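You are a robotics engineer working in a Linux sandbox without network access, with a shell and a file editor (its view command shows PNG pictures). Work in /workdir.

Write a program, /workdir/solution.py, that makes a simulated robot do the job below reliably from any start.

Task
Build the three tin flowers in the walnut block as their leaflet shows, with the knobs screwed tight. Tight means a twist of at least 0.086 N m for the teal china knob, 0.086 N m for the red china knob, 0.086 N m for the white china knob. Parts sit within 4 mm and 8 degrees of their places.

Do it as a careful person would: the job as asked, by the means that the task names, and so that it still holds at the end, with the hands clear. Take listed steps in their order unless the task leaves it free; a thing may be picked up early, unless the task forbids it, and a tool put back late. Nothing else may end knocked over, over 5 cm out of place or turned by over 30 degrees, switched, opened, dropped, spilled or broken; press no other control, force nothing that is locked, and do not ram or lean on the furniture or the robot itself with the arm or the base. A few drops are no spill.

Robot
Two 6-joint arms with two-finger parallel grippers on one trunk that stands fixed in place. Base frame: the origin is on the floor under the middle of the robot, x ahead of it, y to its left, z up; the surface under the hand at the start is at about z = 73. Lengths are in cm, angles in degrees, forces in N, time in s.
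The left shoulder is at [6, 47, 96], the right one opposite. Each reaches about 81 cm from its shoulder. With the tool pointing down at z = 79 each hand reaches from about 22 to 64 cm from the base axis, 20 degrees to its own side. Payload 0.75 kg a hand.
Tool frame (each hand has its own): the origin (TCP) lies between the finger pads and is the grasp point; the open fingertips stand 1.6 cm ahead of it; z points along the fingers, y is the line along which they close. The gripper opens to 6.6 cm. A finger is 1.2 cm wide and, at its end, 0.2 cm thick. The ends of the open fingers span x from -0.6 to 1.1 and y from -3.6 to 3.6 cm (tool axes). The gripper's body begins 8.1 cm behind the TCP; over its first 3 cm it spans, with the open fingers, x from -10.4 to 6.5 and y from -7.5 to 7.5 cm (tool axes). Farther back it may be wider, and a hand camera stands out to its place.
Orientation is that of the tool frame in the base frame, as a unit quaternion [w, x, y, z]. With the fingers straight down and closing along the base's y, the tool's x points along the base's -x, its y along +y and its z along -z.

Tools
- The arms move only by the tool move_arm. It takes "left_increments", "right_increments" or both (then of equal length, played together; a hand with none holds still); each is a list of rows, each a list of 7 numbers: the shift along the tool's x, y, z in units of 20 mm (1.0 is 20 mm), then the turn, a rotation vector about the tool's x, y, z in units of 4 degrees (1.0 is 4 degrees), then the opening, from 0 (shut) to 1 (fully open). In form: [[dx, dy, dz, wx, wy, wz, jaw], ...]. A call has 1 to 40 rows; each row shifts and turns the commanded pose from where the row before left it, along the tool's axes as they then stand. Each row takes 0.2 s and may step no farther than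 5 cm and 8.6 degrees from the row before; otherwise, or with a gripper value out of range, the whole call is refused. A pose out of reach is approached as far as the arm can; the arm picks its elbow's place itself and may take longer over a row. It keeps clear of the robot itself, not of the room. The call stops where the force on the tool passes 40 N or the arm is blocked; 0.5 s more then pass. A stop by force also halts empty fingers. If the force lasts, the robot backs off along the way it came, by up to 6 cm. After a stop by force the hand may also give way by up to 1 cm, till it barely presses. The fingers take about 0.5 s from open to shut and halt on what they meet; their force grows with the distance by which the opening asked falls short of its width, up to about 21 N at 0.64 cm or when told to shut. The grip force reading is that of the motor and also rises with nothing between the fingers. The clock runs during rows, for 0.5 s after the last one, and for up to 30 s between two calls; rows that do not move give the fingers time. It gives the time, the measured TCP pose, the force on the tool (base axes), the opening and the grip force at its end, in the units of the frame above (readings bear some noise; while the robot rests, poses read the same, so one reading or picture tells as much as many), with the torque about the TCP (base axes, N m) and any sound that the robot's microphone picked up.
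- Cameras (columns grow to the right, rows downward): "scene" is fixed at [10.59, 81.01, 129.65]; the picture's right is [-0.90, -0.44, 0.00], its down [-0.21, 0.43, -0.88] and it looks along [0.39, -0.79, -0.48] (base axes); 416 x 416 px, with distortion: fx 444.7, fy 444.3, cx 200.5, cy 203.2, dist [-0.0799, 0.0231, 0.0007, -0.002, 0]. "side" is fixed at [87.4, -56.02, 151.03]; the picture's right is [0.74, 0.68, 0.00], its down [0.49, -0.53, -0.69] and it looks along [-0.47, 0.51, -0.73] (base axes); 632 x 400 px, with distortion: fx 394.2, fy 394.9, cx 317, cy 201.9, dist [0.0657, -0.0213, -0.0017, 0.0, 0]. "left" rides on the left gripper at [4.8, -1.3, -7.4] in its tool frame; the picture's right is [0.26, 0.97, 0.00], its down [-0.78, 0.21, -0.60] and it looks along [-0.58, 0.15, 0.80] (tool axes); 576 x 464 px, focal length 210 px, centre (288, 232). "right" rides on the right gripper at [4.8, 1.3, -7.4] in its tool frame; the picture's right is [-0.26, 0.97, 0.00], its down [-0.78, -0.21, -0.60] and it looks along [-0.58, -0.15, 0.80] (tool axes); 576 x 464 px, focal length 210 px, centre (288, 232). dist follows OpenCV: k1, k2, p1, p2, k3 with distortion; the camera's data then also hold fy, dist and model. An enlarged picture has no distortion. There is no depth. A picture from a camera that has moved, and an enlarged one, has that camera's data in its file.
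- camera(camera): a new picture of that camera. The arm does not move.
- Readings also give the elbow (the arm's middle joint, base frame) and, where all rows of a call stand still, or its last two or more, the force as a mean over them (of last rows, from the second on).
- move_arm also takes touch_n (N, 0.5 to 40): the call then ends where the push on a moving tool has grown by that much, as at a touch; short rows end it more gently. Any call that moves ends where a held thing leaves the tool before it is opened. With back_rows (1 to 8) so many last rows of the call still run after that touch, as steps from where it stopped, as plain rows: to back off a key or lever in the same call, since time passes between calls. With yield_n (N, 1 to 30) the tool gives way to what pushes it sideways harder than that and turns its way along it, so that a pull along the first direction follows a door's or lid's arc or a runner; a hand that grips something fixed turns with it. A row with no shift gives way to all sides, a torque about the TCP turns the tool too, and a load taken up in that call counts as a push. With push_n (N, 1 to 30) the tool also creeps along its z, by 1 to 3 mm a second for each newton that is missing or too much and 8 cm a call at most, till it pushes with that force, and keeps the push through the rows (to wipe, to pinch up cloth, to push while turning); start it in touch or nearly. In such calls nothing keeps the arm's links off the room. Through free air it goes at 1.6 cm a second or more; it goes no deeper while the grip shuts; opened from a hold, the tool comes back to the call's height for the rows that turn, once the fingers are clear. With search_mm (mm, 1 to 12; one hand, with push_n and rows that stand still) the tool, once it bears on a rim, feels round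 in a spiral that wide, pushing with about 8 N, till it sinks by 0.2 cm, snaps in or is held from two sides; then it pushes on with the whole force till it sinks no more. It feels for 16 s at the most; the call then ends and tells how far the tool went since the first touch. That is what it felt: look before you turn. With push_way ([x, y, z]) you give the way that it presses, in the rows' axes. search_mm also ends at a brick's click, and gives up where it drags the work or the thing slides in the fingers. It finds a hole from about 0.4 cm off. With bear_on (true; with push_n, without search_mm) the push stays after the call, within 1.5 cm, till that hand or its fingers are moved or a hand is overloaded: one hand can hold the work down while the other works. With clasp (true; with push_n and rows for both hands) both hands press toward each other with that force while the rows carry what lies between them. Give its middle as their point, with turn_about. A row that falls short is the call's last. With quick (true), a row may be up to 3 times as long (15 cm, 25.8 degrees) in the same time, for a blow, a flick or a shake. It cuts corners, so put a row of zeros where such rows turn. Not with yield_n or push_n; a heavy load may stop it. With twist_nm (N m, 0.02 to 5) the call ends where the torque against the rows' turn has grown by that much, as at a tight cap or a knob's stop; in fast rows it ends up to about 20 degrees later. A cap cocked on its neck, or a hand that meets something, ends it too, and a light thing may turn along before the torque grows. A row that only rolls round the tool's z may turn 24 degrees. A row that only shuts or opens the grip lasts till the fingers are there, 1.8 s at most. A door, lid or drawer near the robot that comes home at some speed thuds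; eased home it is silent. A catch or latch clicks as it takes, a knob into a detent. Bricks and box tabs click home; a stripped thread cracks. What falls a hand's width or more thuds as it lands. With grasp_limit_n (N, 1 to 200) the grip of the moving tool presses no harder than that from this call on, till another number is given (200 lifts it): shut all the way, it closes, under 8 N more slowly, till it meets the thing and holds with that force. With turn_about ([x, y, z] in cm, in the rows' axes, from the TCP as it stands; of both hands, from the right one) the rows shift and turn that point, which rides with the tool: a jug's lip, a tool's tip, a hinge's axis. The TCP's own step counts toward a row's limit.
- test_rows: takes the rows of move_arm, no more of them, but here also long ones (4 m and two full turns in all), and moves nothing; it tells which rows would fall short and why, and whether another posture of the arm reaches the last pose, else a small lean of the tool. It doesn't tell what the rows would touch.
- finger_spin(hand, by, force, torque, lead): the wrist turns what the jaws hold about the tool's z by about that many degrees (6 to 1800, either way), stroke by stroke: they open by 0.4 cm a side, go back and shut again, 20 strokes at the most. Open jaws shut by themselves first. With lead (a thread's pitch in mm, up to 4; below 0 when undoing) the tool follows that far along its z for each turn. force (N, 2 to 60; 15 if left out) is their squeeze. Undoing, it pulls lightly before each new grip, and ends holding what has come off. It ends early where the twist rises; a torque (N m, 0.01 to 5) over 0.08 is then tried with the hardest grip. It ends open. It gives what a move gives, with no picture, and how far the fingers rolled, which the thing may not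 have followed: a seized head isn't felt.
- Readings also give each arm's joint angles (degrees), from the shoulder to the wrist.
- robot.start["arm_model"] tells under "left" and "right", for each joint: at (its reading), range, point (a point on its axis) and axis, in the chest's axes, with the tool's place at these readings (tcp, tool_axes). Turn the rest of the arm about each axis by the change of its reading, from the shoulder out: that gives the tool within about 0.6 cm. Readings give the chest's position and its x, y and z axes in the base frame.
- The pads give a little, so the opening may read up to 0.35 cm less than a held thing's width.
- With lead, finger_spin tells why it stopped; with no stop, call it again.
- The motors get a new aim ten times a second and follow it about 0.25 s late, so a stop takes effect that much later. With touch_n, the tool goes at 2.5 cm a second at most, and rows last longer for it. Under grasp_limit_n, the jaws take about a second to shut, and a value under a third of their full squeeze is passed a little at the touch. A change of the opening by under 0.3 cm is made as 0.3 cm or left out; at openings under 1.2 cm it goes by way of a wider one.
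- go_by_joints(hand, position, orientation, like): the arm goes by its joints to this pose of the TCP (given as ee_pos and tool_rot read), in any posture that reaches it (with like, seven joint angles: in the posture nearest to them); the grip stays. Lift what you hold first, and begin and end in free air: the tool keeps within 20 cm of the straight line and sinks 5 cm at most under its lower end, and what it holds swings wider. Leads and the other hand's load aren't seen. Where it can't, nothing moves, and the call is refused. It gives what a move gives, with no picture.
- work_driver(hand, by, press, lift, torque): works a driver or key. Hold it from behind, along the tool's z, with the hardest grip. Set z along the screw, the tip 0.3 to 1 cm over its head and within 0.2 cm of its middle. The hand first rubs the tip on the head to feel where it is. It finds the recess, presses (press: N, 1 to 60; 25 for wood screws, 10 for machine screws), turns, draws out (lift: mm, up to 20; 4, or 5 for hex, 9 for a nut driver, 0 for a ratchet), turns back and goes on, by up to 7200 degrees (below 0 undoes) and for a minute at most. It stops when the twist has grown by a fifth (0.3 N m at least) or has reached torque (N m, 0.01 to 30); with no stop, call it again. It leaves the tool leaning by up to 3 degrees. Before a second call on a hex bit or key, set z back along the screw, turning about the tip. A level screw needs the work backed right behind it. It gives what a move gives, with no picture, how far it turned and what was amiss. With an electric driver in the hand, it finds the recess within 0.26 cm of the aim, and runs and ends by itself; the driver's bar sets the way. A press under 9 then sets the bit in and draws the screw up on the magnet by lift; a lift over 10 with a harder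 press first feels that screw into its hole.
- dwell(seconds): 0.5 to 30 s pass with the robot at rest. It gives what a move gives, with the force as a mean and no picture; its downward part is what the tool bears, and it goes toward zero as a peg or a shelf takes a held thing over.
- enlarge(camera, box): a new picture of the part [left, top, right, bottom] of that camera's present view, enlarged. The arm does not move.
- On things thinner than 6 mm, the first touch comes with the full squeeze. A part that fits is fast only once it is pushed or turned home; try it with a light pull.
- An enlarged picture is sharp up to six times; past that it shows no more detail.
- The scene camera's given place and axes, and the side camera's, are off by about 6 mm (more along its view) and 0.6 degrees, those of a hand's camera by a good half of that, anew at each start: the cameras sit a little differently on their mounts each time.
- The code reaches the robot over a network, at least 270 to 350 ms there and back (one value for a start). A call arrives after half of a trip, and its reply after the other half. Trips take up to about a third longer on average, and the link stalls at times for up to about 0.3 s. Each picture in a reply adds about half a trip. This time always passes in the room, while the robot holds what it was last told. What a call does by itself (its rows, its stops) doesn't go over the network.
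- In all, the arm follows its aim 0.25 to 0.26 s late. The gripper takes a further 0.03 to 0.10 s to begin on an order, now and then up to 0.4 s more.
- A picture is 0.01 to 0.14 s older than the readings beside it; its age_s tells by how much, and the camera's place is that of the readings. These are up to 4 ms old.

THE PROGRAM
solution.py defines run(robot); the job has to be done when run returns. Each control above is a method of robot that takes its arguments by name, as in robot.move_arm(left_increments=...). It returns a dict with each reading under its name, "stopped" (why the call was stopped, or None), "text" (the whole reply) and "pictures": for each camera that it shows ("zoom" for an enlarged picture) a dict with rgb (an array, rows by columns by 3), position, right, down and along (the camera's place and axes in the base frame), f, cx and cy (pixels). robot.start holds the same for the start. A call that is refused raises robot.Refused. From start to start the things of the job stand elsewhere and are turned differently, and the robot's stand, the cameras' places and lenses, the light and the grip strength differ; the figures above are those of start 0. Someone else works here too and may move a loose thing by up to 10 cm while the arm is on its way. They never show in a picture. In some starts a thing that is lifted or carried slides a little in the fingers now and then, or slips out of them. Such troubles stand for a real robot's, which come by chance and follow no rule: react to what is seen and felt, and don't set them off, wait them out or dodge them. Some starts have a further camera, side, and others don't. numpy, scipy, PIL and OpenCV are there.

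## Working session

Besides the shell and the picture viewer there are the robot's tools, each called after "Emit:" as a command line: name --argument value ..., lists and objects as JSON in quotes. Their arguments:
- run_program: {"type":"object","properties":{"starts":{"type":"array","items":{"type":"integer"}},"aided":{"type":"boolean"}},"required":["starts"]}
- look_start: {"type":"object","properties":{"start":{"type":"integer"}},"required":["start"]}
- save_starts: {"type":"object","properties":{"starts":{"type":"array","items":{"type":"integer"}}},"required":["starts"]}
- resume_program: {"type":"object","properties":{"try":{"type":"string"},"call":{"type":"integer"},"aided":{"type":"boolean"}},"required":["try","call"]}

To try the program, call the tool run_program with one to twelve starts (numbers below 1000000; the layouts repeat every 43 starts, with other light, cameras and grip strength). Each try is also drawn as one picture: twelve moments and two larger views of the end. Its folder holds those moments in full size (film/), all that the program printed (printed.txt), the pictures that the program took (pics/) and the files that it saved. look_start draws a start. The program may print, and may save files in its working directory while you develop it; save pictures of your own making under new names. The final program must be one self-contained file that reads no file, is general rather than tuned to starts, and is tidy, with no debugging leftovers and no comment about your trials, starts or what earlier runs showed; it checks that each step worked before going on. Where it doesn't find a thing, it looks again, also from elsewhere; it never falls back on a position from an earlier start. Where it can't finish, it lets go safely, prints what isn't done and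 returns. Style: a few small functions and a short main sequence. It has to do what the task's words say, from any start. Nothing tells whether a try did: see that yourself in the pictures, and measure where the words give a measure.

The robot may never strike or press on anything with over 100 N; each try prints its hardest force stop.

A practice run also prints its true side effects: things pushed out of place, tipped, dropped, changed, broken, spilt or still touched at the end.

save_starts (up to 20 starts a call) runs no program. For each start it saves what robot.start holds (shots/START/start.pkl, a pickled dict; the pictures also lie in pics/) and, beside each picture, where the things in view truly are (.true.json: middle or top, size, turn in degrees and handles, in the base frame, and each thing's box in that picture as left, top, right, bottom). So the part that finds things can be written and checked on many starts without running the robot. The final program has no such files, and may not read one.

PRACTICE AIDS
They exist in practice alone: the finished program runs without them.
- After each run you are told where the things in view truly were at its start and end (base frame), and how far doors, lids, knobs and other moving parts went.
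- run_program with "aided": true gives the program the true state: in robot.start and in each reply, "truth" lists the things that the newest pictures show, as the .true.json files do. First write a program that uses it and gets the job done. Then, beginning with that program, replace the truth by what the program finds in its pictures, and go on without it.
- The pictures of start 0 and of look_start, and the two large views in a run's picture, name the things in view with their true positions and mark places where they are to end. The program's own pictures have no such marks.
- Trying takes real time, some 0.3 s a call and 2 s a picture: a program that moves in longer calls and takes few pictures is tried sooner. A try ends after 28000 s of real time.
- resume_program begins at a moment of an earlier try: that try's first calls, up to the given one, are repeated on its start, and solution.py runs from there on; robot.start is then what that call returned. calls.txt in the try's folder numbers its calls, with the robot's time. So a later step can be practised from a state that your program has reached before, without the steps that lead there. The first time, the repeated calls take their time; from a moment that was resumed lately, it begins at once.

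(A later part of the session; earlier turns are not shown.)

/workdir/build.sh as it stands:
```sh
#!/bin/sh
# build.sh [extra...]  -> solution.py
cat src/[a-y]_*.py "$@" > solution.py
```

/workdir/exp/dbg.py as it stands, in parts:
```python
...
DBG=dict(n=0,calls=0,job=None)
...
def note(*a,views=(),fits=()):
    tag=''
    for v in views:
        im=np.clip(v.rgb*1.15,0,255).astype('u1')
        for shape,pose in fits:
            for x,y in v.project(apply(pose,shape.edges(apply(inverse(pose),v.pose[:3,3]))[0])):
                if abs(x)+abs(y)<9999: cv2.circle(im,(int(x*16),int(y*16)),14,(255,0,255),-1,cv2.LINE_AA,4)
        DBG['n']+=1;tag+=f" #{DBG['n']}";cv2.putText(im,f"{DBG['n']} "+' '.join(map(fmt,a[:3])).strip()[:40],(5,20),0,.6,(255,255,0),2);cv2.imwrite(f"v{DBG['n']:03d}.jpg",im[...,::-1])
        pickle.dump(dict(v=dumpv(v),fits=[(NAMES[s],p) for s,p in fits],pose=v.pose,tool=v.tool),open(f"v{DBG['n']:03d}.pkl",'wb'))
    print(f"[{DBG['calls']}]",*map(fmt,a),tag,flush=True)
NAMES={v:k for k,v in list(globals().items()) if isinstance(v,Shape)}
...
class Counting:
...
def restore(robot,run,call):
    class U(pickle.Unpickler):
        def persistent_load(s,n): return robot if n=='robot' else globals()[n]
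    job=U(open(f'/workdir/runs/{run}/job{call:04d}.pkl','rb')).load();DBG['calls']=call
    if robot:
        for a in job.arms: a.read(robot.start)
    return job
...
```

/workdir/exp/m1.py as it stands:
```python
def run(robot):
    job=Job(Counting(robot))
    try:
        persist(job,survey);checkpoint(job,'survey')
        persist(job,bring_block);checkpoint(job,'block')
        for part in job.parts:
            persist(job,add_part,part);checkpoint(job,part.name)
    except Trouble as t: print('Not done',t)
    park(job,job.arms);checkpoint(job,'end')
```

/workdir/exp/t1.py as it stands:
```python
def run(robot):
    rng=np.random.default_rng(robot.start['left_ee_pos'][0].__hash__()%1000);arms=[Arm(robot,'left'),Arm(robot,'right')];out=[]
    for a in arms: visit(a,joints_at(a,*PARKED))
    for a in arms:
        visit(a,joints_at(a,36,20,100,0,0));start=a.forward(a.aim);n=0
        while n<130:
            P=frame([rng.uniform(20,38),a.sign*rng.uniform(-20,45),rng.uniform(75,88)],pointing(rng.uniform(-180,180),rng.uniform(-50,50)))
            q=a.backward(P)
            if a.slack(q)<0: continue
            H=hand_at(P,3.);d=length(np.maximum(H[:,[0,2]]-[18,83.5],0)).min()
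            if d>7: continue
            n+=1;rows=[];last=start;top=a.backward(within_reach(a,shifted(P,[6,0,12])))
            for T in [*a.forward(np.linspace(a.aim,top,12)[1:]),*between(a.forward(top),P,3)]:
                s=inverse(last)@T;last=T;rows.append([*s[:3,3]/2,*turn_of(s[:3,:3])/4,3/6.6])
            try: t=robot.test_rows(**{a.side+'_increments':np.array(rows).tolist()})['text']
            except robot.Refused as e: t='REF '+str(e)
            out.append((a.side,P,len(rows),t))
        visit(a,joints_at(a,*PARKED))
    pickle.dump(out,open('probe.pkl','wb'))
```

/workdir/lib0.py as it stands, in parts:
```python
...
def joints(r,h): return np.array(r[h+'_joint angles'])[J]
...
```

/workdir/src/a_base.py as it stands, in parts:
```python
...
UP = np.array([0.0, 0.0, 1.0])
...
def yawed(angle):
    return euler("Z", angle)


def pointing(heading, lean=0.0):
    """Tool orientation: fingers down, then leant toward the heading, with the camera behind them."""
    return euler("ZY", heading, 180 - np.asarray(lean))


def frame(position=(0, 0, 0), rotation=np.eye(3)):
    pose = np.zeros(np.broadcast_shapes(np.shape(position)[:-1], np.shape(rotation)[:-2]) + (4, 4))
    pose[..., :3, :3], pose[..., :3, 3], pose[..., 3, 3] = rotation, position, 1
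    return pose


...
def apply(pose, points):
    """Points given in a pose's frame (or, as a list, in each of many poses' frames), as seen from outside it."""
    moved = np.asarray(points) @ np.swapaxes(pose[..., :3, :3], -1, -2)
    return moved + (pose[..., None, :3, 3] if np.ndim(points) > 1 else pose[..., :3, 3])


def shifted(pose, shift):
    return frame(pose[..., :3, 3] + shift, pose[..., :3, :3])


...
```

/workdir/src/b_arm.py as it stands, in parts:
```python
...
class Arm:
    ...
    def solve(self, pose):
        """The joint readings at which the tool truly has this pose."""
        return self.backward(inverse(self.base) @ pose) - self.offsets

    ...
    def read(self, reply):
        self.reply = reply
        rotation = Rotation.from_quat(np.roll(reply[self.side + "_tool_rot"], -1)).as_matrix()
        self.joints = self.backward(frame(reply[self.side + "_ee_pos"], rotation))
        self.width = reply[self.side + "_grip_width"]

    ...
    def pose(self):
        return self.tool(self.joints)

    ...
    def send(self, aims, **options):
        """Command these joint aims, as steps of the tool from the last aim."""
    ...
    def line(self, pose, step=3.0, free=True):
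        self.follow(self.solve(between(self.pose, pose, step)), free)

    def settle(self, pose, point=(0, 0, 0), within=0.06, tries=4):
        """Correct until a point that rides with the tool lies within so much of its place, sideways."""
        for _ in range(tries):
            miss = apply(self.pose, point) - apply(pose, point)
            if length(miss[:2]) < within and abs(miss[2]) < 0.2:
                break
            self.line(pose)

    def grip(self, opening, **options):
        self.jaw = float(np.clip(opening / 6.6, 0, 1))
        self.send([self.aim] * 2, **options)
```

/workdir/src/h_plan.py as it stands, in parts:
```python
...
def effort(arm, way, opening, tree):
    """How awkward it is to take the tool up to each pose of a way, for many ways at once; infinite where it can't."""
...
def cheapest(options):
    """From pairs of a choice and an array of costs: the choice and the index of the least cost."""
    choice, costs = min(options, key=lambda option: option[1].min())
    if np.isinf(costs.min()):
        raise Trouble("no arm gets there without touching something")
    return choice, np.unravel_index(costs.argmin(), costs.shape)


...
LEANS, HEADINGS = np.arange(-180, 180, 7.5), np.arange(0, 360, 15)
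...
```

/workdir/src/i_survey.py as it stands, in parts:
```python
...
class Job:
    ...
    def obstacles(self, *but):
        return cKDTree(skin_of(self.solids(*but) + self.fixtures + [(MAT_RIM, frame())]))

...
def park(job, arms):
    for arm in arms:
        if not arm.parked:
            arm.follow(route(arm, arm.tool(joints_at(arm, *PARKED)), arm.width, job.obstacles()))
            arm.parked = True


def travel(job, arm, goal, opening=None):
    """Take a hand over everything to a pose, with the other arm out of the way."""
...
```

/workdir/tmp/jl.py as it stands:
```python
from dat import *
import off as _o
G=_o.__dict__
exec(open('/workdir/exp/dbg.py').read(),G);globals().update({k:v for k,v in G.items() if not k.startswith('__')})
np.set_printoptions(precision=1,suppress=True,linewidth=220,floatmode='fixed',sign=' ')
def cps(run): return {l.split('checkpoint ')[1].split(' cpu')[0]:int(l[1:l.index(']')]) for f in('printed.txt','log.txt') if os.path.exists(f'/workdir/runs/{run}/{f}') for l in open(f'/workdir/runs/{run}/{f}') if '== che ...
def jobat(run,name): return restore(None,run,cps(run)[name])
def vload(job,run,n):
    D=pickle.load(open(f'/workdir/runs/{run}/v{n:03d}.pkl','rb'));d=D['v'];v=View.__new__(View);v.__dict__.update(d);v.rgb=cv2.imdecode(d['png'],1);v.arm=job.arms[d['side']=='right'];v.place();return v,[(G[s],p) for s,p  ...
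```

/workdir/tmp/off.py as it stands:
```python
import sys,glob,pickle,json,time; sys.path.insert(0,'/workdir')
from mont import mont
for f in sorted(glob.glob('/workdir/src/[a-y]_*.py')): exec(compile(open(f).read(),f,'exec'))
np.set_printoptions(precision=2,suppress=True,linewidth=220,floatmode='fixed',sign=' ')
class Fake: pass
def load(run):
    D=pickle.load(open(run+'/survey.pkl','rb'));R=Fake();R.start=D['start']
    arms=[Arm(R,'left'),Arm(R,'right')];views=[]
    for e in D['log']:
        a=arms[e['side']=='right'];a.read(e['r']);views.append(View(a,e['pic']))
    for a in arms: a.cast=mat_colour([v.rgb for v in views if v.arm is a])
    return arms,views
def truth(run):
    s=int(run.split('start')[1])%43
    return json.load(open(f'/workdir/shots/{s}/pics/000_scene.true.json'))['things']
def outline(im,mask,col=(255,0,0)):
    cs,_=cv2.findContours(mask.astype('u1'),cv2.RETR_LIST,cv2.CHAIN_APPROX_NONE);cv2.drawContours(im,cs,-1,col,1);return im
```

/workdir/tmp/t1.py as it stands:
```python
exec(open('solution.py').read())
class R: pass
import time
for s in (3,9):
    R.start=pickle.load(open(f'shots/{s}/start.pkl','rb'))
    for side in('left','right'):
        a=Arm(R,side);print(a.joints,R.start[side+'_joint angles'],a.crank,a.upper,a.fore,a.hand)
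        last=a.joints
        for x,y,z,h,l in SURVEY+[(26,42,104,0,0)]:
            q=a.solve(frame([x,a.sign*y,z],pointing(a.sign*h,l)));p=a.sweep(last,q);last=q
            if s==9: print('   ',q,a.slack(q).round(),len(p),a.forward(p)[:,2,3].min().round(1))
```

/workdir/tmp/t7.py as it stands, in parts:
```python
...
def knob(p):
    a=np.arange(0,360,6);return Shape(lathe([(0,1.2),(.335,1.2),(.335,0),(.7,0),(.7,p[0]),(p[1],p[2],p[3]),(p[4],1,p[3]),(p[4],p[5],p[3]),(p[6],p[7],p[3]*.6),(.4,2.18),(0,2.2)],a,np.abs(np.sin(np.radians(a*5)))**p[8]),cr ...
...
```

View /workdir/runs/023_start3/film.png

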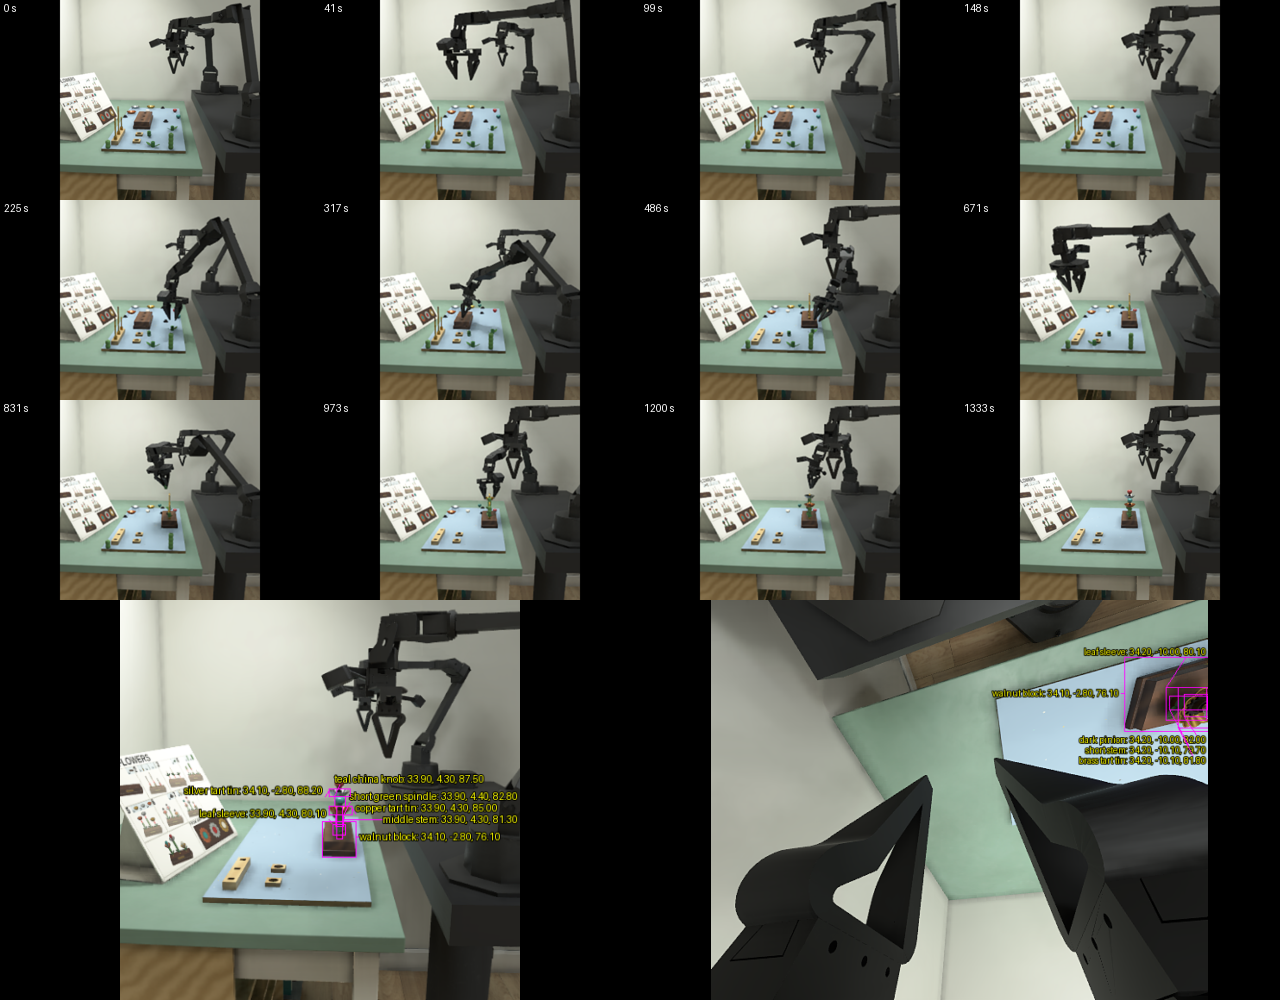

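```bash
cd /workdir && python3 - <<'E'
import re
s=open('exp/dbg.py').read()
s=s.replace('''print(f"[{DBG['calls']}]",*map(fmt,a),tag,flush=True)''','''print(f"[{DBG['calls']}]",*map(fmt,a),tag,file=open('log.txt','a'),flush=True)''')
open('exp/dbg.py','w').write(s)
E
cat > src/l_screw.py <<'E'


# ---------------------------------------------------------------- screwing a knob tight

ROLL = np.eye(6)[5]
KNOB_OPENING = 3.4


def choose_stroke(job, knob):
    """The arm and the tool pose over a knob from which the wrist can roll farthest, and by what angle."""
    tools = frame(apply(knob.goal, UP * 2.3), pointing(HEADINGS))
    rolls = np.arange(0, 151, 7.5)
    rolled = tools @ frame(rotation=yawed(rolls[:, None]))
    tree, options = job.obstacles(knob, *(part for part in job.parts if part.base is knob.base), knob.base), []
    for arm in job.arms:
        costs = effort(arm, [shifted(tools, UP * 3), *rolled], KNOB_OPENING, tree)[1:]
        costs[arm.solve(tools)[:, 5] + rolls[:, None] > arm.LIMITS[1, 5] - 5] = np.inf
        options.append((arm, costs + 150 / (rolls[:, None] + 1e-3)))
    arm, (roll, heading) = cheapest(options)
    note("stroke", knob.name, arm.side, HEADINGS[heading], rolls[roll], [costs.min() for _, costs in options])
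    return arm, tools[heading], rolls[roll]
E
cat > tmp/k1.py <<'E'
from jl import *
G['note']=lambda *a,**k:print(*a)
for run in('023_start3','023_start1','023_start0'):
    job=jobat(run,'red knob')
    for k in job.parts[-3:]: choose_stroke(job,k)
E
cd tmp && export OMP_NUM_THREADS=1 && python3 k1.py
```

```text
stroke white knob right 120 60.0 [inf, 2.6312526930359317]
stroke teal knob left 0 150.0 [0.9999933333777774, inf]
stroke red knob right 60 150.0 [inf, 0.9999933333777774]
stroke white knob left 300 60.0 [2.6082315530427067, 4.270047898476234]
stroke teal knob right 60 150.0 [inf, 0.9999933333777774]
stroke red knob right 60 150.0 [inf, 0.9999933333777774]
stroke white knob right 120 60.0 [inf, 2.620111732923737]
stroke teal knob left 0 150.0 [0.9999933333777774, inf]
stroke red knob right 60 150.0 [inf, 0.9999933333777774]
```

```bash
cd /workdir && python3 - <<'E'
s=open('src/l_screw.py').read()
s=s.replace("job.obstacles(knob, *(part for part in job.parts if part.base is knob.base), knob.base)","job.obstacles(knob)")
open('src/l_screw.py','w').write(s)
E
cat > exp/k3.py <<'E'
def yaws(robot,x0):
    T=robot.camera(camera='scene')['truth']
    T=T['things'] if isinstance(T,dict) else T
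    return ' '.join(f"{t['name'].split()[-1]}:{t['yaw']:.0f}/{t['tilt']:.0f}"+(f"z{t['centre'][2]}" if 'knob' in t['name'] else '') for t in T if abs(t['centre'][1]-x0)<1 and t['centre'][0]<38 or 'block' in t['name'])
def roll(arm,a0,a1,step=8,**o):
    try: arm.send([arm.a0+ROLL*a for a in np.linspace(a0,a1,int(np.ceil(abs(a1-a0)/step))+1)[1:]],**o);return None
    except Trouble as t: return str(t)
def over(job,knob):
    arm,tool,stroke=choose_stroke(job,knob)
    travel(job,arm,shifted(tool,UP*3),KNOB_OPENING);arm.line(shifted(tool,UP));arm.line(tool,1);arm.settle(tool);arm.a0=arm.aim.copy();return arm,stroke,tool
def st(arm): return f"lag {arm.aim[5]-arm.joints[5]:.2f} M {arm.reply[arm.side+'_torque'][2]} w {arm.width} F {arm.reply[arm.side+'_finger_force']} j6 {arm.joints[5]-arm.a0[5]:.1f}"
def run(robot):
    robot=Counting(robot);job=restore(robot,'023_start3',706);white,teal,red=job.parts[-3:]
    arm,stroke,tool=over(job,teal);print(yaws(robot,4.3));total=0
    while total<1940:
        arm.grip(0);r=roll(arm,0,stroke);total+=stroke;note(total,r,st(arm),arm.pose[:3,3]-tool[:3,3]);arm.grip(KNOB_OPENING);roll(arm,stroke,0)
    print(total,yaws(robot,4.3));high=0
    for k in range(4):
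        arm.grip(0)
        for a in range(0,150,10):
            roll(arm,a,a+10,5);total+=10;high+=arm.aim[5]-arm.joints[5]>1.1;print(total,st(arm),yaws(robot,4.3))
            if high>5: break
        arm.grip(KNOB_OPENING);print('open',yaws(robot,4.3));roll(arm,a+10,0)
        if high>5: break
    arm.line(shifted(tool,UP*4))
    for knob,y,o in((red,-2.8,{}),(white,-10.05,dict(grasp_limit_n=8))):
        arm,stroke,tool=over(job,knob);print(knob.name,yaws(robot,y));total=0;stops=0
        while total<2600 and stops<2:
            arm.grip(0,**o);r=roll(arm,0,stroke,twist_nm=.12);total+=stroke;note(total,r,st(arm),arm.pose[:3,3]-tool[:3,3]);stops+=bool(r)
            if r or total>2100: print(total,r,st(arm),yaws(robot,y))
            now=arm.joints[5]-arm.a0[5];arm.grip(KNOB_OPENING);roll(arm,now,0)
        print('end',yaws(robot,y));arm.line(shifted(tool,UP*4))
    park(job,job.arms)
E
./build.sh exp/dbg.py exp/k3.py
```

```text
(no output)
```

Emit:
resume_program --try "023_start3" --call 706 --aided true

```text
start 3: the program ran to its end; ended at 2186 s after 381 calls; force stops 0; side effects: none; picture: runs/026_start3/film.png
truly, at the start (base frame, cm): walnut block middle [47.5, 0.0, 76.1], turned -90.0 degrees; middle stem middle [56.0, 31.0, 79.7], turned -90.0 degrees; leaf sleeve middle [43.0, 20.5, 75.3], turned 106.0 degrees; short green spindle middle [57.9, 36.3, 75.8], turned 104.0 degrees; copper tart tin middle [57.2, -20.4, 74.8], turned -151.0 degrees; dark pinion middle [35.9, -3.1, 74.8], turned -168.0 degrees; tall stem middle [56.0, 24.5, 81.3], turned -90.0 degrees; leaf sleeve middle [40.4, 33.7, 75.3], turned 157.0 degrees; long green spindle middle [33.3, 35.4, 77.4], turned -15.0 degrees; silver tart tin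 middle [56.7, -34.9, 74.8], turned -32.0 degrees; dark pinion middle [59.4, -11.1, 74.8], turned 89.0 degrees; short stem middle [56.0, 18.0, 78.1], turned -90.0 degrees; leaf sleeve middle [32.5, 11.6, 75.3], turned 33.0 degrees; brass tart tin middle [46.5, -36.5, 74.8], turned -95.0 degrees; dark pinion middle [38.5, -36.1, 74.8], turned 104.0 degrees; teal china knob middle [28.9, -10.9, 75.3], turned 10.0 degrees
truly, at the end (base frame, cm): walnut block middle [34.2, -2.9, 76.1], turned -90.0 degrees; middle stem middle [34.2, 4.3, 81.3], turned -94.0 degrees; leaf sleeve middle [34.2, 4.3, 80.1], turned 109.0 degrees; short green spindle middle [34.2, 4.4, 82.8], turned 56.0 degrees; copper tart tin middle [34.2, 4.4, 85.0], turned -157.0 degrees; dark pinion middle [34.2, -10.1, 82.0], turned -152.0 degrees; tall stem middle [34.3, -2.9, 82.9], turned -90.0 degrees; leaf sleeve middle [34.2, -2.9, 80.1], turned -113.0 degrees; long green spindle middle [34.3, -2.9, 84.4], turned -68.0 degrees; silver tart tin middle [34.3, -2.9, 88.2], turned -3.0 degrees; dark pinion middle [34.3, -2.9, 88.4], turned 31.0 degrees; short stem middle [34.2, -10.1, 79.7], turned 178.0 degrees; leaf sleeve middle [34.2, -10.1, 80.1], turned 114.0 degrees; brass tart tin middle [34.2, -10.1, 81.8], turned -128.0 degrees; dark pinion middle [34.2, 4.4, 85.2], turned 24.0 degrees; teal china knob middle [34.2, 4.3, 86.9], turned -57.0 degrees
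2210.0 lag 1.59 M 0.38 w 2.44 F 33.4 j6 108.4 block:-89/0 stem:-95/0 sleeve:108/0 spindle:54/0 tin:-159/0 pinion:23/0 knob:-42/0z86.9
2220.0 lag 1.17 M 0.27 w 2.44 F 33.3 j6 118.8 block:-89/0 stem:-95/0 sleeve:108/0 spindle:55/0 tin:-158/0 pinion:23/0 knob:-43/0z86.9
2230.0 lag 1.43 M 0.43 w 2.44 F 33.2 j6 128.6 block:-89/0 stem:-96/0 sleeve:107/0 spindle:54/0 tin:-159/0 pinion:22/0 knob:-49/0z86.9
2240.0 lag 1.87 M 0.47 w 2.44 F 33.2 j6 138.1 block:-89/0 stem:-96/0 sleeve:107/0 spindle:53/0 tin:-160/0 pinion:21/0 knob:-56/0z86.9
2250.0 lag 1.77 M 0.39 w 2.44 F 32.9 j6 148.2 block:-89/0 stem:-96/0 sleeve:107/0 spindle:53/0 tin:-160/0 pinion:22/0 knob:-59/0z86.9
open block:-89/0 stem:-93/0 sleeve:110/0 spindle:56/0 tin:-157/0 pinion:24/0 knob:-57/0z86.9
2260.0 lag 1.84 M 0.51 w 2.44 F 33.4 j6 8.2 block:-90/0 stem:-97/0 sleeve:106/0 spindle:53/0 tin:-160/0 pinion:21/0 knob:-61/0z86.9
open block:-90/0 stem:-93/0 sleeve:110/0 spindle:56/0 tin:-157/0 pinion:24/0 knob:-58/0z86.9
red knob block:-90/0 stem:-90/0 sleeve:-109/0 spindle:-66/0 tin:0/0 pinion:37/0
2250.0 stopped in row 14 (right hand): the torque grew by the amount asked; the commanded pose is now the measured one lag 0.00 M -0.1 w 2.4 F 33.1 j6 97.5 block:-90/0 stem:-91/1 sleeve:-114/1 spindle:-70/1 tin:-4/1 pinion:29/1
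2400.0 stopped in row 3 (right hand): the torque grew by the amount asked; the commanded pose is now the measured one lag 0.00 M -0.01 w 2.44 F 32.3 j6 9.1 block:-90/0 stem:-90/1 sleeve:-113/1 spindle:-68/1 tin:-3/1 pinion:31/1
end block:-90/0 stem:-90/0 sleeve:-113/0 spindle:-68/0 tin:-3/0 pinion:31/0
white knob block:-90/0 pinion:-144/0 stem:-180/0 sleeve:120/0 tin:-120/0
2160.0 None lag 0.30 M 0.0 w 2.48 F 7.6 j6 59.7 block:-90/0 pinion:-152/1 stem:177/1 sleeve:113/1 tin:-128/1
2220.0 None lag 0.56 M 0.13 w 2.52 F 6.8 j6 59.4 block:-90/0 pinion:-152/1 stem:177/1 sleeve:113/1 tin:-128/1
2280.0 None lag 0.50 M 0.13 w 2.48 F 7.4 j6 59.5 block:-90/0 pinion:-154/0 stem:176/0 sleeve:111/0 tin:-130/0
2340.0 stopped in row 4 (right hand): the torque grew by the amount asked; the commanded pose is now the measured one lag 0.00 M -0.1 w 2.48 F 7.0 j6 21.7 block:-90/0 pinion:-152/0 stem:177/0 sleeve:113/0 tin:-128/0
2400.0 stopped in row 4 (right hand): the torque grew by the amount asked; the commanded pose is now the measured one lag 0.00 M -0.09 w 2.48 F 7.5 j6 23.4 block:-90/0 pinion:-152/0 stem:178/0 sleeve:114/0 tin:-128/0
end block:-90/0 pinion:-152/0 stem:178/0 sleeve:114/0 tin:-128/0
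```

```bash
cd /workdir; cat runs/026_start3/printed.txt | head -34| cut -c1-160; cut -c1-130 runs/026_start3/log.txt
```

```text
block:-89/0 stem:-89/0 sleeve:116/0 spindle:63/0 tin:-150/0 pinion:31/0 knob:-5/0z87.5
1950.0 block:-89/0 stem:-89/0 sleeve:114/0 spindle:61/0 tin:-152/0 pinion:30/0 knob:-144/0z86.9
1960.0 lag 0.51 M 0.04 w 2.44 F 33.2 j6 9.5 block:-89/0 stem:-91/1 sleeve:112/1 spindle:59/1 tin:-154/1 pinion:28/1 knob:-154/1z87.0
1970.0 lag 0.43 M 0.02 w 2.44 F 32.6 j6 19.6 block:-89/0 stem:-91/1 sleeve:112/1 spindle:59/1 tin:-154/1 pinion:28/1 knob:-164/1z86.9
1980.0 lag 0.01 M 0.02 w 2.44 F 32.8 j6 30.0 block:-89/0 stem:-91/1 sleeve:112/1 spindle:59/1 tin:-154/1 pinion:28/1 knob:-174/1z86.9
1990.0 lag 0.25 M 0.02 w 2.44 F 32.7 j6 39.7 block:-89/0 stem:-91/1 sleeve:112/1 spindle:59/1 tin:-154/1 pinion:28/1 knob:176/1z86.9
2000.0 lag 0.52 M 0.09 w 2.48 F 33.4 j6 49.5 block:-89/0 stem:-91/1 sleeve:112/1 spindle:59/1 tin:-154/1 pinion:28/1 knob:166/1z86.9
2010.0 lag 0.37 M 0.09 w 2.48 F 32.9 j6 59.6 block:-89/0 stem:-91/1 sleeve:112/1 spindle:59/1 tin:-153/1 pinion:28/1 knob:156/1z86.9
2020.0 lag 0.34 M 0.06 w 2.48 F 32.6 j6 69.7 block:-89/0 stem:-91/1 sleeve:113/1 spindle:59/1 tin:-153/1 pinion:28/1 knob:146/1z86.9
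2030.0 lag 0.64 M 0.06 w 2.48 F 33.4 j6 79.4 block:-89/0 stem:-91/1 sleeve:113/1 spindle:59/1 tin:-153/1 pinion:28/1 knob:136/1z86.9
2040.0 lag 0.27 M 0.08 w 2.48 F 33.4 j6 89.7 block:-89/0 stem:-91/1 sleeve:112/1 spindle:59/1 tin:-153/1 pinion:28/1 knob:126/1z86.9
2050.0 lag 0.40 M 0.06 w 2.48 F 32.8 j6 99.6 block:-89/0 stem:-91/1 sleeve:112/1 spindle:59/1 tin:-153/1 pinion:28/1 knob:116/1z86.9
2060.0 lag 0.62 M 0.04 w 2.48 F 32.2 j6 109.4 block:-89/0 stem:-91/1 sleeve:113/1 spindle:59/1 tin:-153/1 pinion:28/1 knob:106/1z86.9
2070.0 lag 0.42 M 0.04 w 2.44 F 33.1 j6 119.6 block:-89/0 stem:-91/1 sleeve:112/1 spindle:59/1 tin:-153/1 pinion:28/1 knob:96/1z86.9
2080.0 lag 0.43 M 0.0 w 2.44 F 32.7 j6 129.6 block:-89/0 stem:-91/1 sleeve:112/1 spindle:59/1 tin:-154/1 pinion:28/1 knob:86/1z86.9
2090.0 lag 0.55 M 0.04 w 2.44 F 33.0 j6 139.4 block:-89/0 stem:-92/1 sleeve:112/1 spindle:59/1 tin:-154/1 pinion:27/1 knob:76/1z86.9
2100.0 lag 0.30 M 0.05 w 2.44 F 32.9 j6 149.7 block:-89/0 stem:-92/1 sleeve:111/1 spindle:58/1 tin:-154/1 pinion:27/1 knob:66/1z86.9
open block:-89/0 stem:-92/0 sleeve:111/0 spindle:58/0 tin:-154/0 pinion:27/0 knob:66/0z86.9
2110.0 lag 0.42 M 0.05 w 2.44 F 33.2 j6 9.6 block:-89/0 stem:-92/1 sleeve:111/1 spindle:58/1 tin:-154/1 pinion:27/1 knob:56/1z86.9
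2120.0 lag 0.29 M 0.07 w 2.44 F 32.5 j6 19.7 block:-89/0 stem:-92/1 sleeve:111/1 spindle:58/1 tin:-154/1 pinion:27/1 knob:46/1z86.9
2130.0 lag 0.28 M 0.04 w 2.44 F 33.0 j6 29.7 block:-89/0 stem:-92/1 sleeve:111/1 spindle:58/1 tin:-154/1 pinion:27/1 knob:36/1z86.9
2140.0 lag 0.19 M 0.04 w 2.44 F 32.9 j6 39.8 block:-89/0 stem:-92/1 sleeve:111/1 spindle:58/1 tin:-155/1 pinion:27/1 knob:26/1z86.9
2150.0 lag 0.37 M 0.06 w 2.44 F 33.2 j6 49.6 block:-89/0 stem:-92/1 sleeve:111/1 spindle:58/1 tin:-155/1 pinion:26/1 knob:16/1z86.9
2160.0 lag 0.50 M 0.06 w 2.44 F 32.9 j6 59.5 block:-89/0 stem:-92/1 sleeve:111/1 spindle:58/1 tin:-155/1 pinion:26/1 knob:7/1z86.9
2170.0 lag 0.46 M 0.07 w 2.44 F 32.6 j6 69.5 block:-89/0 stem:-92/1 sleeve:111/1 spindle:57/1 tin:-156/1 pinion:26/1 knob:-4/1z86.9
2180.0 lag 0.42 M 0.13 w 2.44 F 33.2 j6 79.6 block:-89/0 stem:-93/1 sleeve:110/1 spindle:57/1 tin:-156/1 pinion:25/1 knob:-14/1z86.9
2190.0 lag 1.01 M 0.21 w 2.44 F 32.9 j6 89.0 block:-89/0 stem:-94/1 sleeve:110/1 spindle:56/1 tin:-157/1 pinion:24/1 knob:-23/1z86.9
2200.0 lag 1.09 M 0.31 w 2.44 F 32.8 j6 98.9 block:-89/0 stem:-94/1 sleeve:109/1 spindle:55/1 tin:-158/1 pinion:24/1 knob:-32/1z86.9
2210.0 lag 1.59 M 0.38 w 2.44 F 33.4 j6 108.4 block:-89/0 stem:-95/0 sleeve:108/0 spindle:54/0 tin:-159/0 pinion:23/0 knob:-42/0z86.9
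2220.0 lag 1.17 M 0.27 w 2.44 F 33.3 j6 118.8 block:-89/0 stem:-95/0 sleeve:108/0 spindle:55/0 tin:-158/0 pinion:23/0 knob:-43/0z86.9
2230.0 lag 1.43 M 0.43 w 2.44 F 33.2 j6 128.6 block:-89/0 stem:-96/0 sleeve:107/0 spindle:54/0 tin:-159/0 pinion:22/0 knob:-49/0z86.9
2240.0 lag 1.87 M 0.47 w 2.44 F 33.2 j6 138.1 block:-89/0 stem:-96/0 sleeve:107/0 spindle:53/0 tin:-160/0 pinion:21/0 knob:-56/0z86.9
2250.0 lag 1.77 M 0.39 w 2.44 F 32.9 j6 148.2 block:-89/0 stem:-96/0 sleeve:107/0 spindle:53/0 tin:-160/0 pinion:22/0 knob:-59/0z86.9
open block:-89/0 stem:-93/0 sleeve:110/0 spindle:56/0 tin:-157/0 pinion:24/0 knob:-57/0z86.9
[706] stroke teal knob left 0 150.00 (1.00 inf) 
[713] 150.00 None lag 0.39 M 0.07 w 2.48 F 33.0 j6 149.6 [-0.14 -0.06 -0.08] 
[717] 300.00 None lag 0.78 M 0.05 w 2.48 F 33.2 j6 149.2 [-0.21 -0.07 -0.06] 
[721] 450.00 None lag 0.55 M 0.02 w 2.48 F 33.5 j6 149.4 [-0.13 -0.08 -0.04] 
[725] 600.00 None lag 0.42 M 0.06 w 2.48 F 33.1 j6 149.6 [-0.18 -0.09 -0.04] 
[729] 750.00 None lag 0.48 M 0.13 w 2.48 F 33.3 j6 149.5 [-0.14 -0.07 -0.03] 
[733] 900.00 None lag 0.74 M 0.11 w 2.48 F 33.3 j6 149.3 [-0.09 -0.08  0.  ] 
[737] 1050.00 None lag 0.40 M 0.1 w 2.48 F 32.7 j6 149.6 [-0.11 -0.04 -0.02] 
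[741] 1200.00 None lag 0.67 M 0.07 w 2.48 F 33.8 j6 149.3 [-0.15 -0.06 -0.01] 
[745] 1350.00 None lag 0.51 M 0.08 w 2.48 F 33.1 j6 149.5 [-0.11 -0.04 -0.01] 
[749] 1500.00 None lag 0.66 M 0.09 w 2.48 F 33.1 j6 149.3 [-0.15 -0.06 -0.01] 
[753] 1650.00 None lag 0.77 M 0.12 w 2.48 F 33.1 j6 149.2 [-0.11 -0.06  0.01] 
[757] 1800.00 None lag 0.64 M 0.07 w 2.48 F 33.4 j6 149.4 [-0.06 -0.03  0.01] 
[761] 1950.00 None lag 0.61 M 0.09 w 2.48 F 33.1 j6 149.4 [-0.12 -0.07  0.02] 
[839] stroke red knob right 60 150.00 (inf 1.00) 
[846] 150.00 None lag 0.69 M 0.07 w 2.48 F 32.9 j6 149.3 [0.16 0.02 0.22] 
[850] 300.00 None lag 0.76 M 0.07 w 2.48 F 33.0 j6 149.2 [ 0.17 -0.    0.06] 
[854] 450.00 None lag 0.46 M 0.03 w 2.48 F 32.9 j6 149.5 [0.11 0.03 0.14] 
[858] 600.00 None lag 0.65 M 0.02 w 2.48 F 33.4 j6 149.3 [0.18 0.04 0.14] 
[862] 750.00 None lag 0.52 M 0.07 w 2.48 F 33.4 j6 149.5 [0.19 0.03 0.13] 
[866] 900.00 None lag 1.12 M 0.01 w 2.48 F 32.9 j6 148.9 [0.23 0.03 0.11] 
[870] 1050.00 None lag 1.40 M 0.04 w 2.48 F 32.8 j6 148.6 [0.17 0.01 0.12] 
[874] 1200.00 None lag 1.35 M 0.05 w 2.48 F 32.9 j6 148.7 [0.13 0.03 0.11] 
[878] 1350.00 None lag 1.34 M 0.04 w 2.48 F 33.4 j6 148.7 [0.2  0.03 0.15] 
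[882] 1500.00 None lag 1.17 M 0.0 w 2.44 F 33.1 j6 148.8 [0.12 0.04 0.19] 
[886] 1650.00 None lag 1.32 M 0.08 w 2.44 F 32.6 j6 148.7 [ 0.19 -0.04  0.16] 
[890] 1800.00 None lag 1.52 M 0.05 w 2.44 F 32.6 j6 148.5 [0.14 0.03 0.21] 
[894] 1950.00 None lag 1.70 M 0.08 w 2.44 F 32.7 j6 148.3 [0.16 0.02 0.25] 
[898] 2100.00 None lag 1.68 M 0.07 w 2.44 F 32.9 j6 148.3 [ 0.17 -0.01  0.23] 
[902] 2250.00 stopped in row 14 (right hand): the torque grew by the amount asked; the commanded pose is now the measured one lag 
[907] 2400.00 stopped in row 3 (right hand): the torque grew by the amount asked; the commanded pose is now the measured one lag 0
[912] stroke white knob right 120 60.00 (inf 2.63) 
[921] 60.00 None lag 0.41 M 0.09 w 2.52 F 8.5 j6 59.6 [0.09 0.   0.02] 
[925] 120.00 None lag 0.79 M 0.09 w 2.52 F 8.5 j6 59.2 [0.07 0.   0.02] 
[929] 180.00 None lag 0.05 M -0.01 w 2.56 F 8.9 j6 59.9 [0.09 0.   0.08] 
[933] 240.00 None lag 0.57 M -0.02 w 2.52 F 8.9 j6 59.4 [0.1  0.01 0.09] 
[937] 300.00 None lag 0.35 M 0.1 w 2.56 F 7.5 j6 59.6 [0.14 0.03 0.1 ] 
[941] 360.00 None lag 0.71 M 0.02 w 2.52 F 8.4 j6 59.3 [0.05 0.04 0.11] 
[945] 420.00 None lag 0.65 M 0.0 w 2.56 F 7.8 j6 59.3 [0.11 0.04 0.18] 
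[949] 480.00 None lag 0.61 M 0.11 w 2.52 F 7.8 j6 59.4 [0.12 0.05 0.16] 
[953] 540.00 None lag 0.25 M -0.01 w 2.52 F 7.8 j6 59.7 [0.15 0.04 0.16] 
[957] 600.00 None lag 0.40 M 0.05 w 2.56 F 7.2 j6 59.6 [0.04 0.   0.18] 
[961] 660.00 None lag 0.72 M 0.03 w 2.52 F 8.2 j6 59.3 [0.11 0.05 0.17] 
[965] 720.00 None lag 0.61 M 0.14 w 2.52 F 7.9 j6 59.4 [0.1  0.03 0.18] 
[969] 780.00 None lag 0.84 M 0.02 w 2.52 F 8.6 j6 59.2 [0.1  0.07 0.21] 
[973] 840.00 None lag 0.86 M 0.08 w 2.52 F 7.8 j6 59.1 [0.11 0.06 0.21] 
[977] 900.00 None lag 0.45 M -0.02 w 2.52 F 7.0 j6 59.6 [0.11 0.05 0.22] 
[981] 960.00 None lag 0.35 M -0.02 w 2.52 F 7.3 j6 59.6 [0.15 0.04 0.21] 
[985] 1020.00 None lag 0.21 M 0.05 w 2.56 F 8.3 j6 59.8 [0.12 0.06 0.22] 
[989] 1080.00 None lag 0.39 M 0.02 w 2.52 F 7.1 j6 59.6 [0.09 0.1  0.22] 
[993] 1140.00 None lag 0.43 M 0.03 w 2.52 F 6.5 j6 59.6 [0.14 0.08 0.2 ] 
[997] 1200.00 None lag 0.34 M 0.0 w 2.52 F 7.8 j6 59.7 [0.14 0.05 0.2 ] 
[1001] 1260.00 None lag 0.19 M 0.01 w 2.52 F 7.9 j6 59.8 [0.14 0.04 0.22] 
[1005] 1320.00 None lag 0.25 M -0.01 w 2.52 F 7.4 j6 59.8 [0.11 0.05 0.21] 
[1009] 1380.00 None lag 0.51 M 0.03 w 2.48 F 7.7 j6 59.5 [0.13 0.07 0.22] 
[1013] 1440.00 None lag 0.77 M -0.02 w 2.48 F 7.0 j6 59.2 [0.14 0.08 0.22] 
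[1017] 1500.00 None lag 0.39 M 0.0 w 2.48 F 7.3 j6 59.6 [0.13 0.09 0.24] 
[1021] 1560.00 None lag 0.49 M 0.04 w 2.48 F 8.2 j6 59.5 [0.14 0.03 0.22] 
[1025] 1620.00 None lag 0.13 M 0.04 w 2.52 F 7.0 j6 59.9 [0.15 0.07 0.22] 
[1029] 1680.00 None lag 0.45 M 0.0 w 2.48 F 7.7 j6 59.6 [0.11 0.07 0.23] 
[1033] 1740.00 None lag 0.07 M 0.04 w 2.48 F 7.6 j6 59.9 [0.14 0.05 0.25] 
[1037] 1800.00 None lag 0.22 M 0.0 w 2.52 F 6.5 j6 59.8 [0.15 0.08 0.23] 
[1041] 1860.00 None lag 0.54 M 0.08 w 2.48 F 8.3 j6 59.5 [0.12 0.1  0.22] 
[1045] 1920.00 None lag 0.23 M 0.03 w 2.52 F 7.7 j6 59.8 [0.14 0.05 0.22] 
[1049] 1980.00 None lag 0.07 M -0.01 w 2.48 F 7.9 j6 59.9 [0.13 0.05 0.22] 
[1053] 2040.00 None lag 0.23 M 0.02 w 2.48 F 7.1 j6 59.8 [0.15 0.07 0.25] 
[1057] 2100.00 None lag 0.02 M -0.01 w 2.48 F 7.4 j6 60.0 [0.14 0.07 0.22] 
[1061] 2160.00 None lag 0.30 M 0.0 w 2.48 F 7.6 j6 59.7 [0.08 0.07 0.22] 
[1066] 2220.00 None lag 0.56 M 0.13 w 2.52 F 6.8 j6 59.4 [0.11 0.06 0.23] 
[1071] 2280.00 None lag 0.50 M 0.13 w 2.48 F 7.4 j6 59.5 [0.04 0.1  0.23] 
[1076] 2340.00 stopped in row 4 (right hand): the torque grew by the amount asked; the commanded pose is now the measured one lag 
[1081] 2400.00 stopped in row 4 (right hand): the torque grew by the amount asked; the commanded pose is now the measured one lag 
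```

```bash
cd /workdir && for r in 021_start3 022_start0 023_start0 023_start1 023_start12 023_start3 024_start12 025_start12 026_start3; do echo $r $(stat -c %y runs/$r/solution.py | cut -c1-19) $(ls -lt --time-style=full-iso runs/$r | sed -n 2p | awk '{print $7}' | cut -c1-8) $(ls -ltr --time-style=full-iso runs/$r | sed -n 2p | awk '{print $7}'| cut -c1-8) $(tail -1 runs/$r/calls.txt | cut -c1-60); done; ls -l --time-style=full-iso runs/023_start3/job* runs/026_start3 | awk '{print $7,$9}' | cut -c1-8,19-; ls -l --time-style=full-iso exp/m1.py exp/t1.py | awk '{print $6,$7,$9}'
```

```text
021_start3 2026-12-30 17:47:14 18:16:55 00:00:00 694 1317.8 s enlarge
022_start0 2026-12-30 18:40:55 18:43:08 00:00:00 153 201.3 s move_arm
023_start0 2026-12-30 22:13:29 23:23:19 00:00:00 2540 4484.7 s move_arm
023_start1 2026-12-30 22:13:30 22:36:33 00:00:00 640 1237.6 s move_arm
023_start12 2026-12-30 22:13:30 22:36:25 00:00:00 816 1445.0 s move_arm
023_start3 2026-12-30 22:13:29 22:38:44 00:00:00 707 1333.2 s move_arm
024_start12 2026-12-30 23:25:09 23:30:45 00:00:00 250 458.8 s test_rows
025_start12 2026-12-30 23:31:34 23:32:56 00:00:00 266 106.5 s move_arm
026_start3 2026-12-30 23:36:31 00:35:04 00:00:00 1087 2185.6 s move_arm
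22:17:31 runs/023_start3/job0139.pkl
22:19:46 runs/023_start3/job0194.pkl
22:20:37 runs/023_start3/job0218.pkl
22:21:33 runs/023_start3/job0241.pkl
22:22:20 runs/023_start3/job0262.pkl
22:23:22 runs/023_start3/job0290.pkl
22:27:27 runs/023_start3/job0450.pkl
22:28:24 runs/023_start3/job0472.pkl
22:29:09 runs/023_start3/job0494.pkl
22:29:56 runs/023_start3/job0511.pkl
22:30:47 runs/023_start3/job0536.pkl
22:31:31 runs/023_start3/job0557.pkl
22:32:10 runs/023_start3/job0575.pkl
22:33:18 runs/023_start3/job0600.pkl
22:34:17 runs/023_start3/job0618.pkl
22:35:28 runs/023_start3/job0642.pkl
22:36:20 runs/023_start3/job0664.pkl
22:37:21 runs/023_start3/job0686.pkl
22:38:15 runs/023_start3/job0706.pkl
22:38:18 runs/023_start3/job0707.pkl
 
 
 
00:00:00 calls.txt
00:35:04 film
00:00:00 film.png
00:34:14 log.txt
00:34:24 pics
00:34:24 printed.txt
23:36:31 solution.py
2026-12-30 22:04:03.907144563 exp/m1.py
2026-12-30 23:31:20.799335967 exp/t1.py
```

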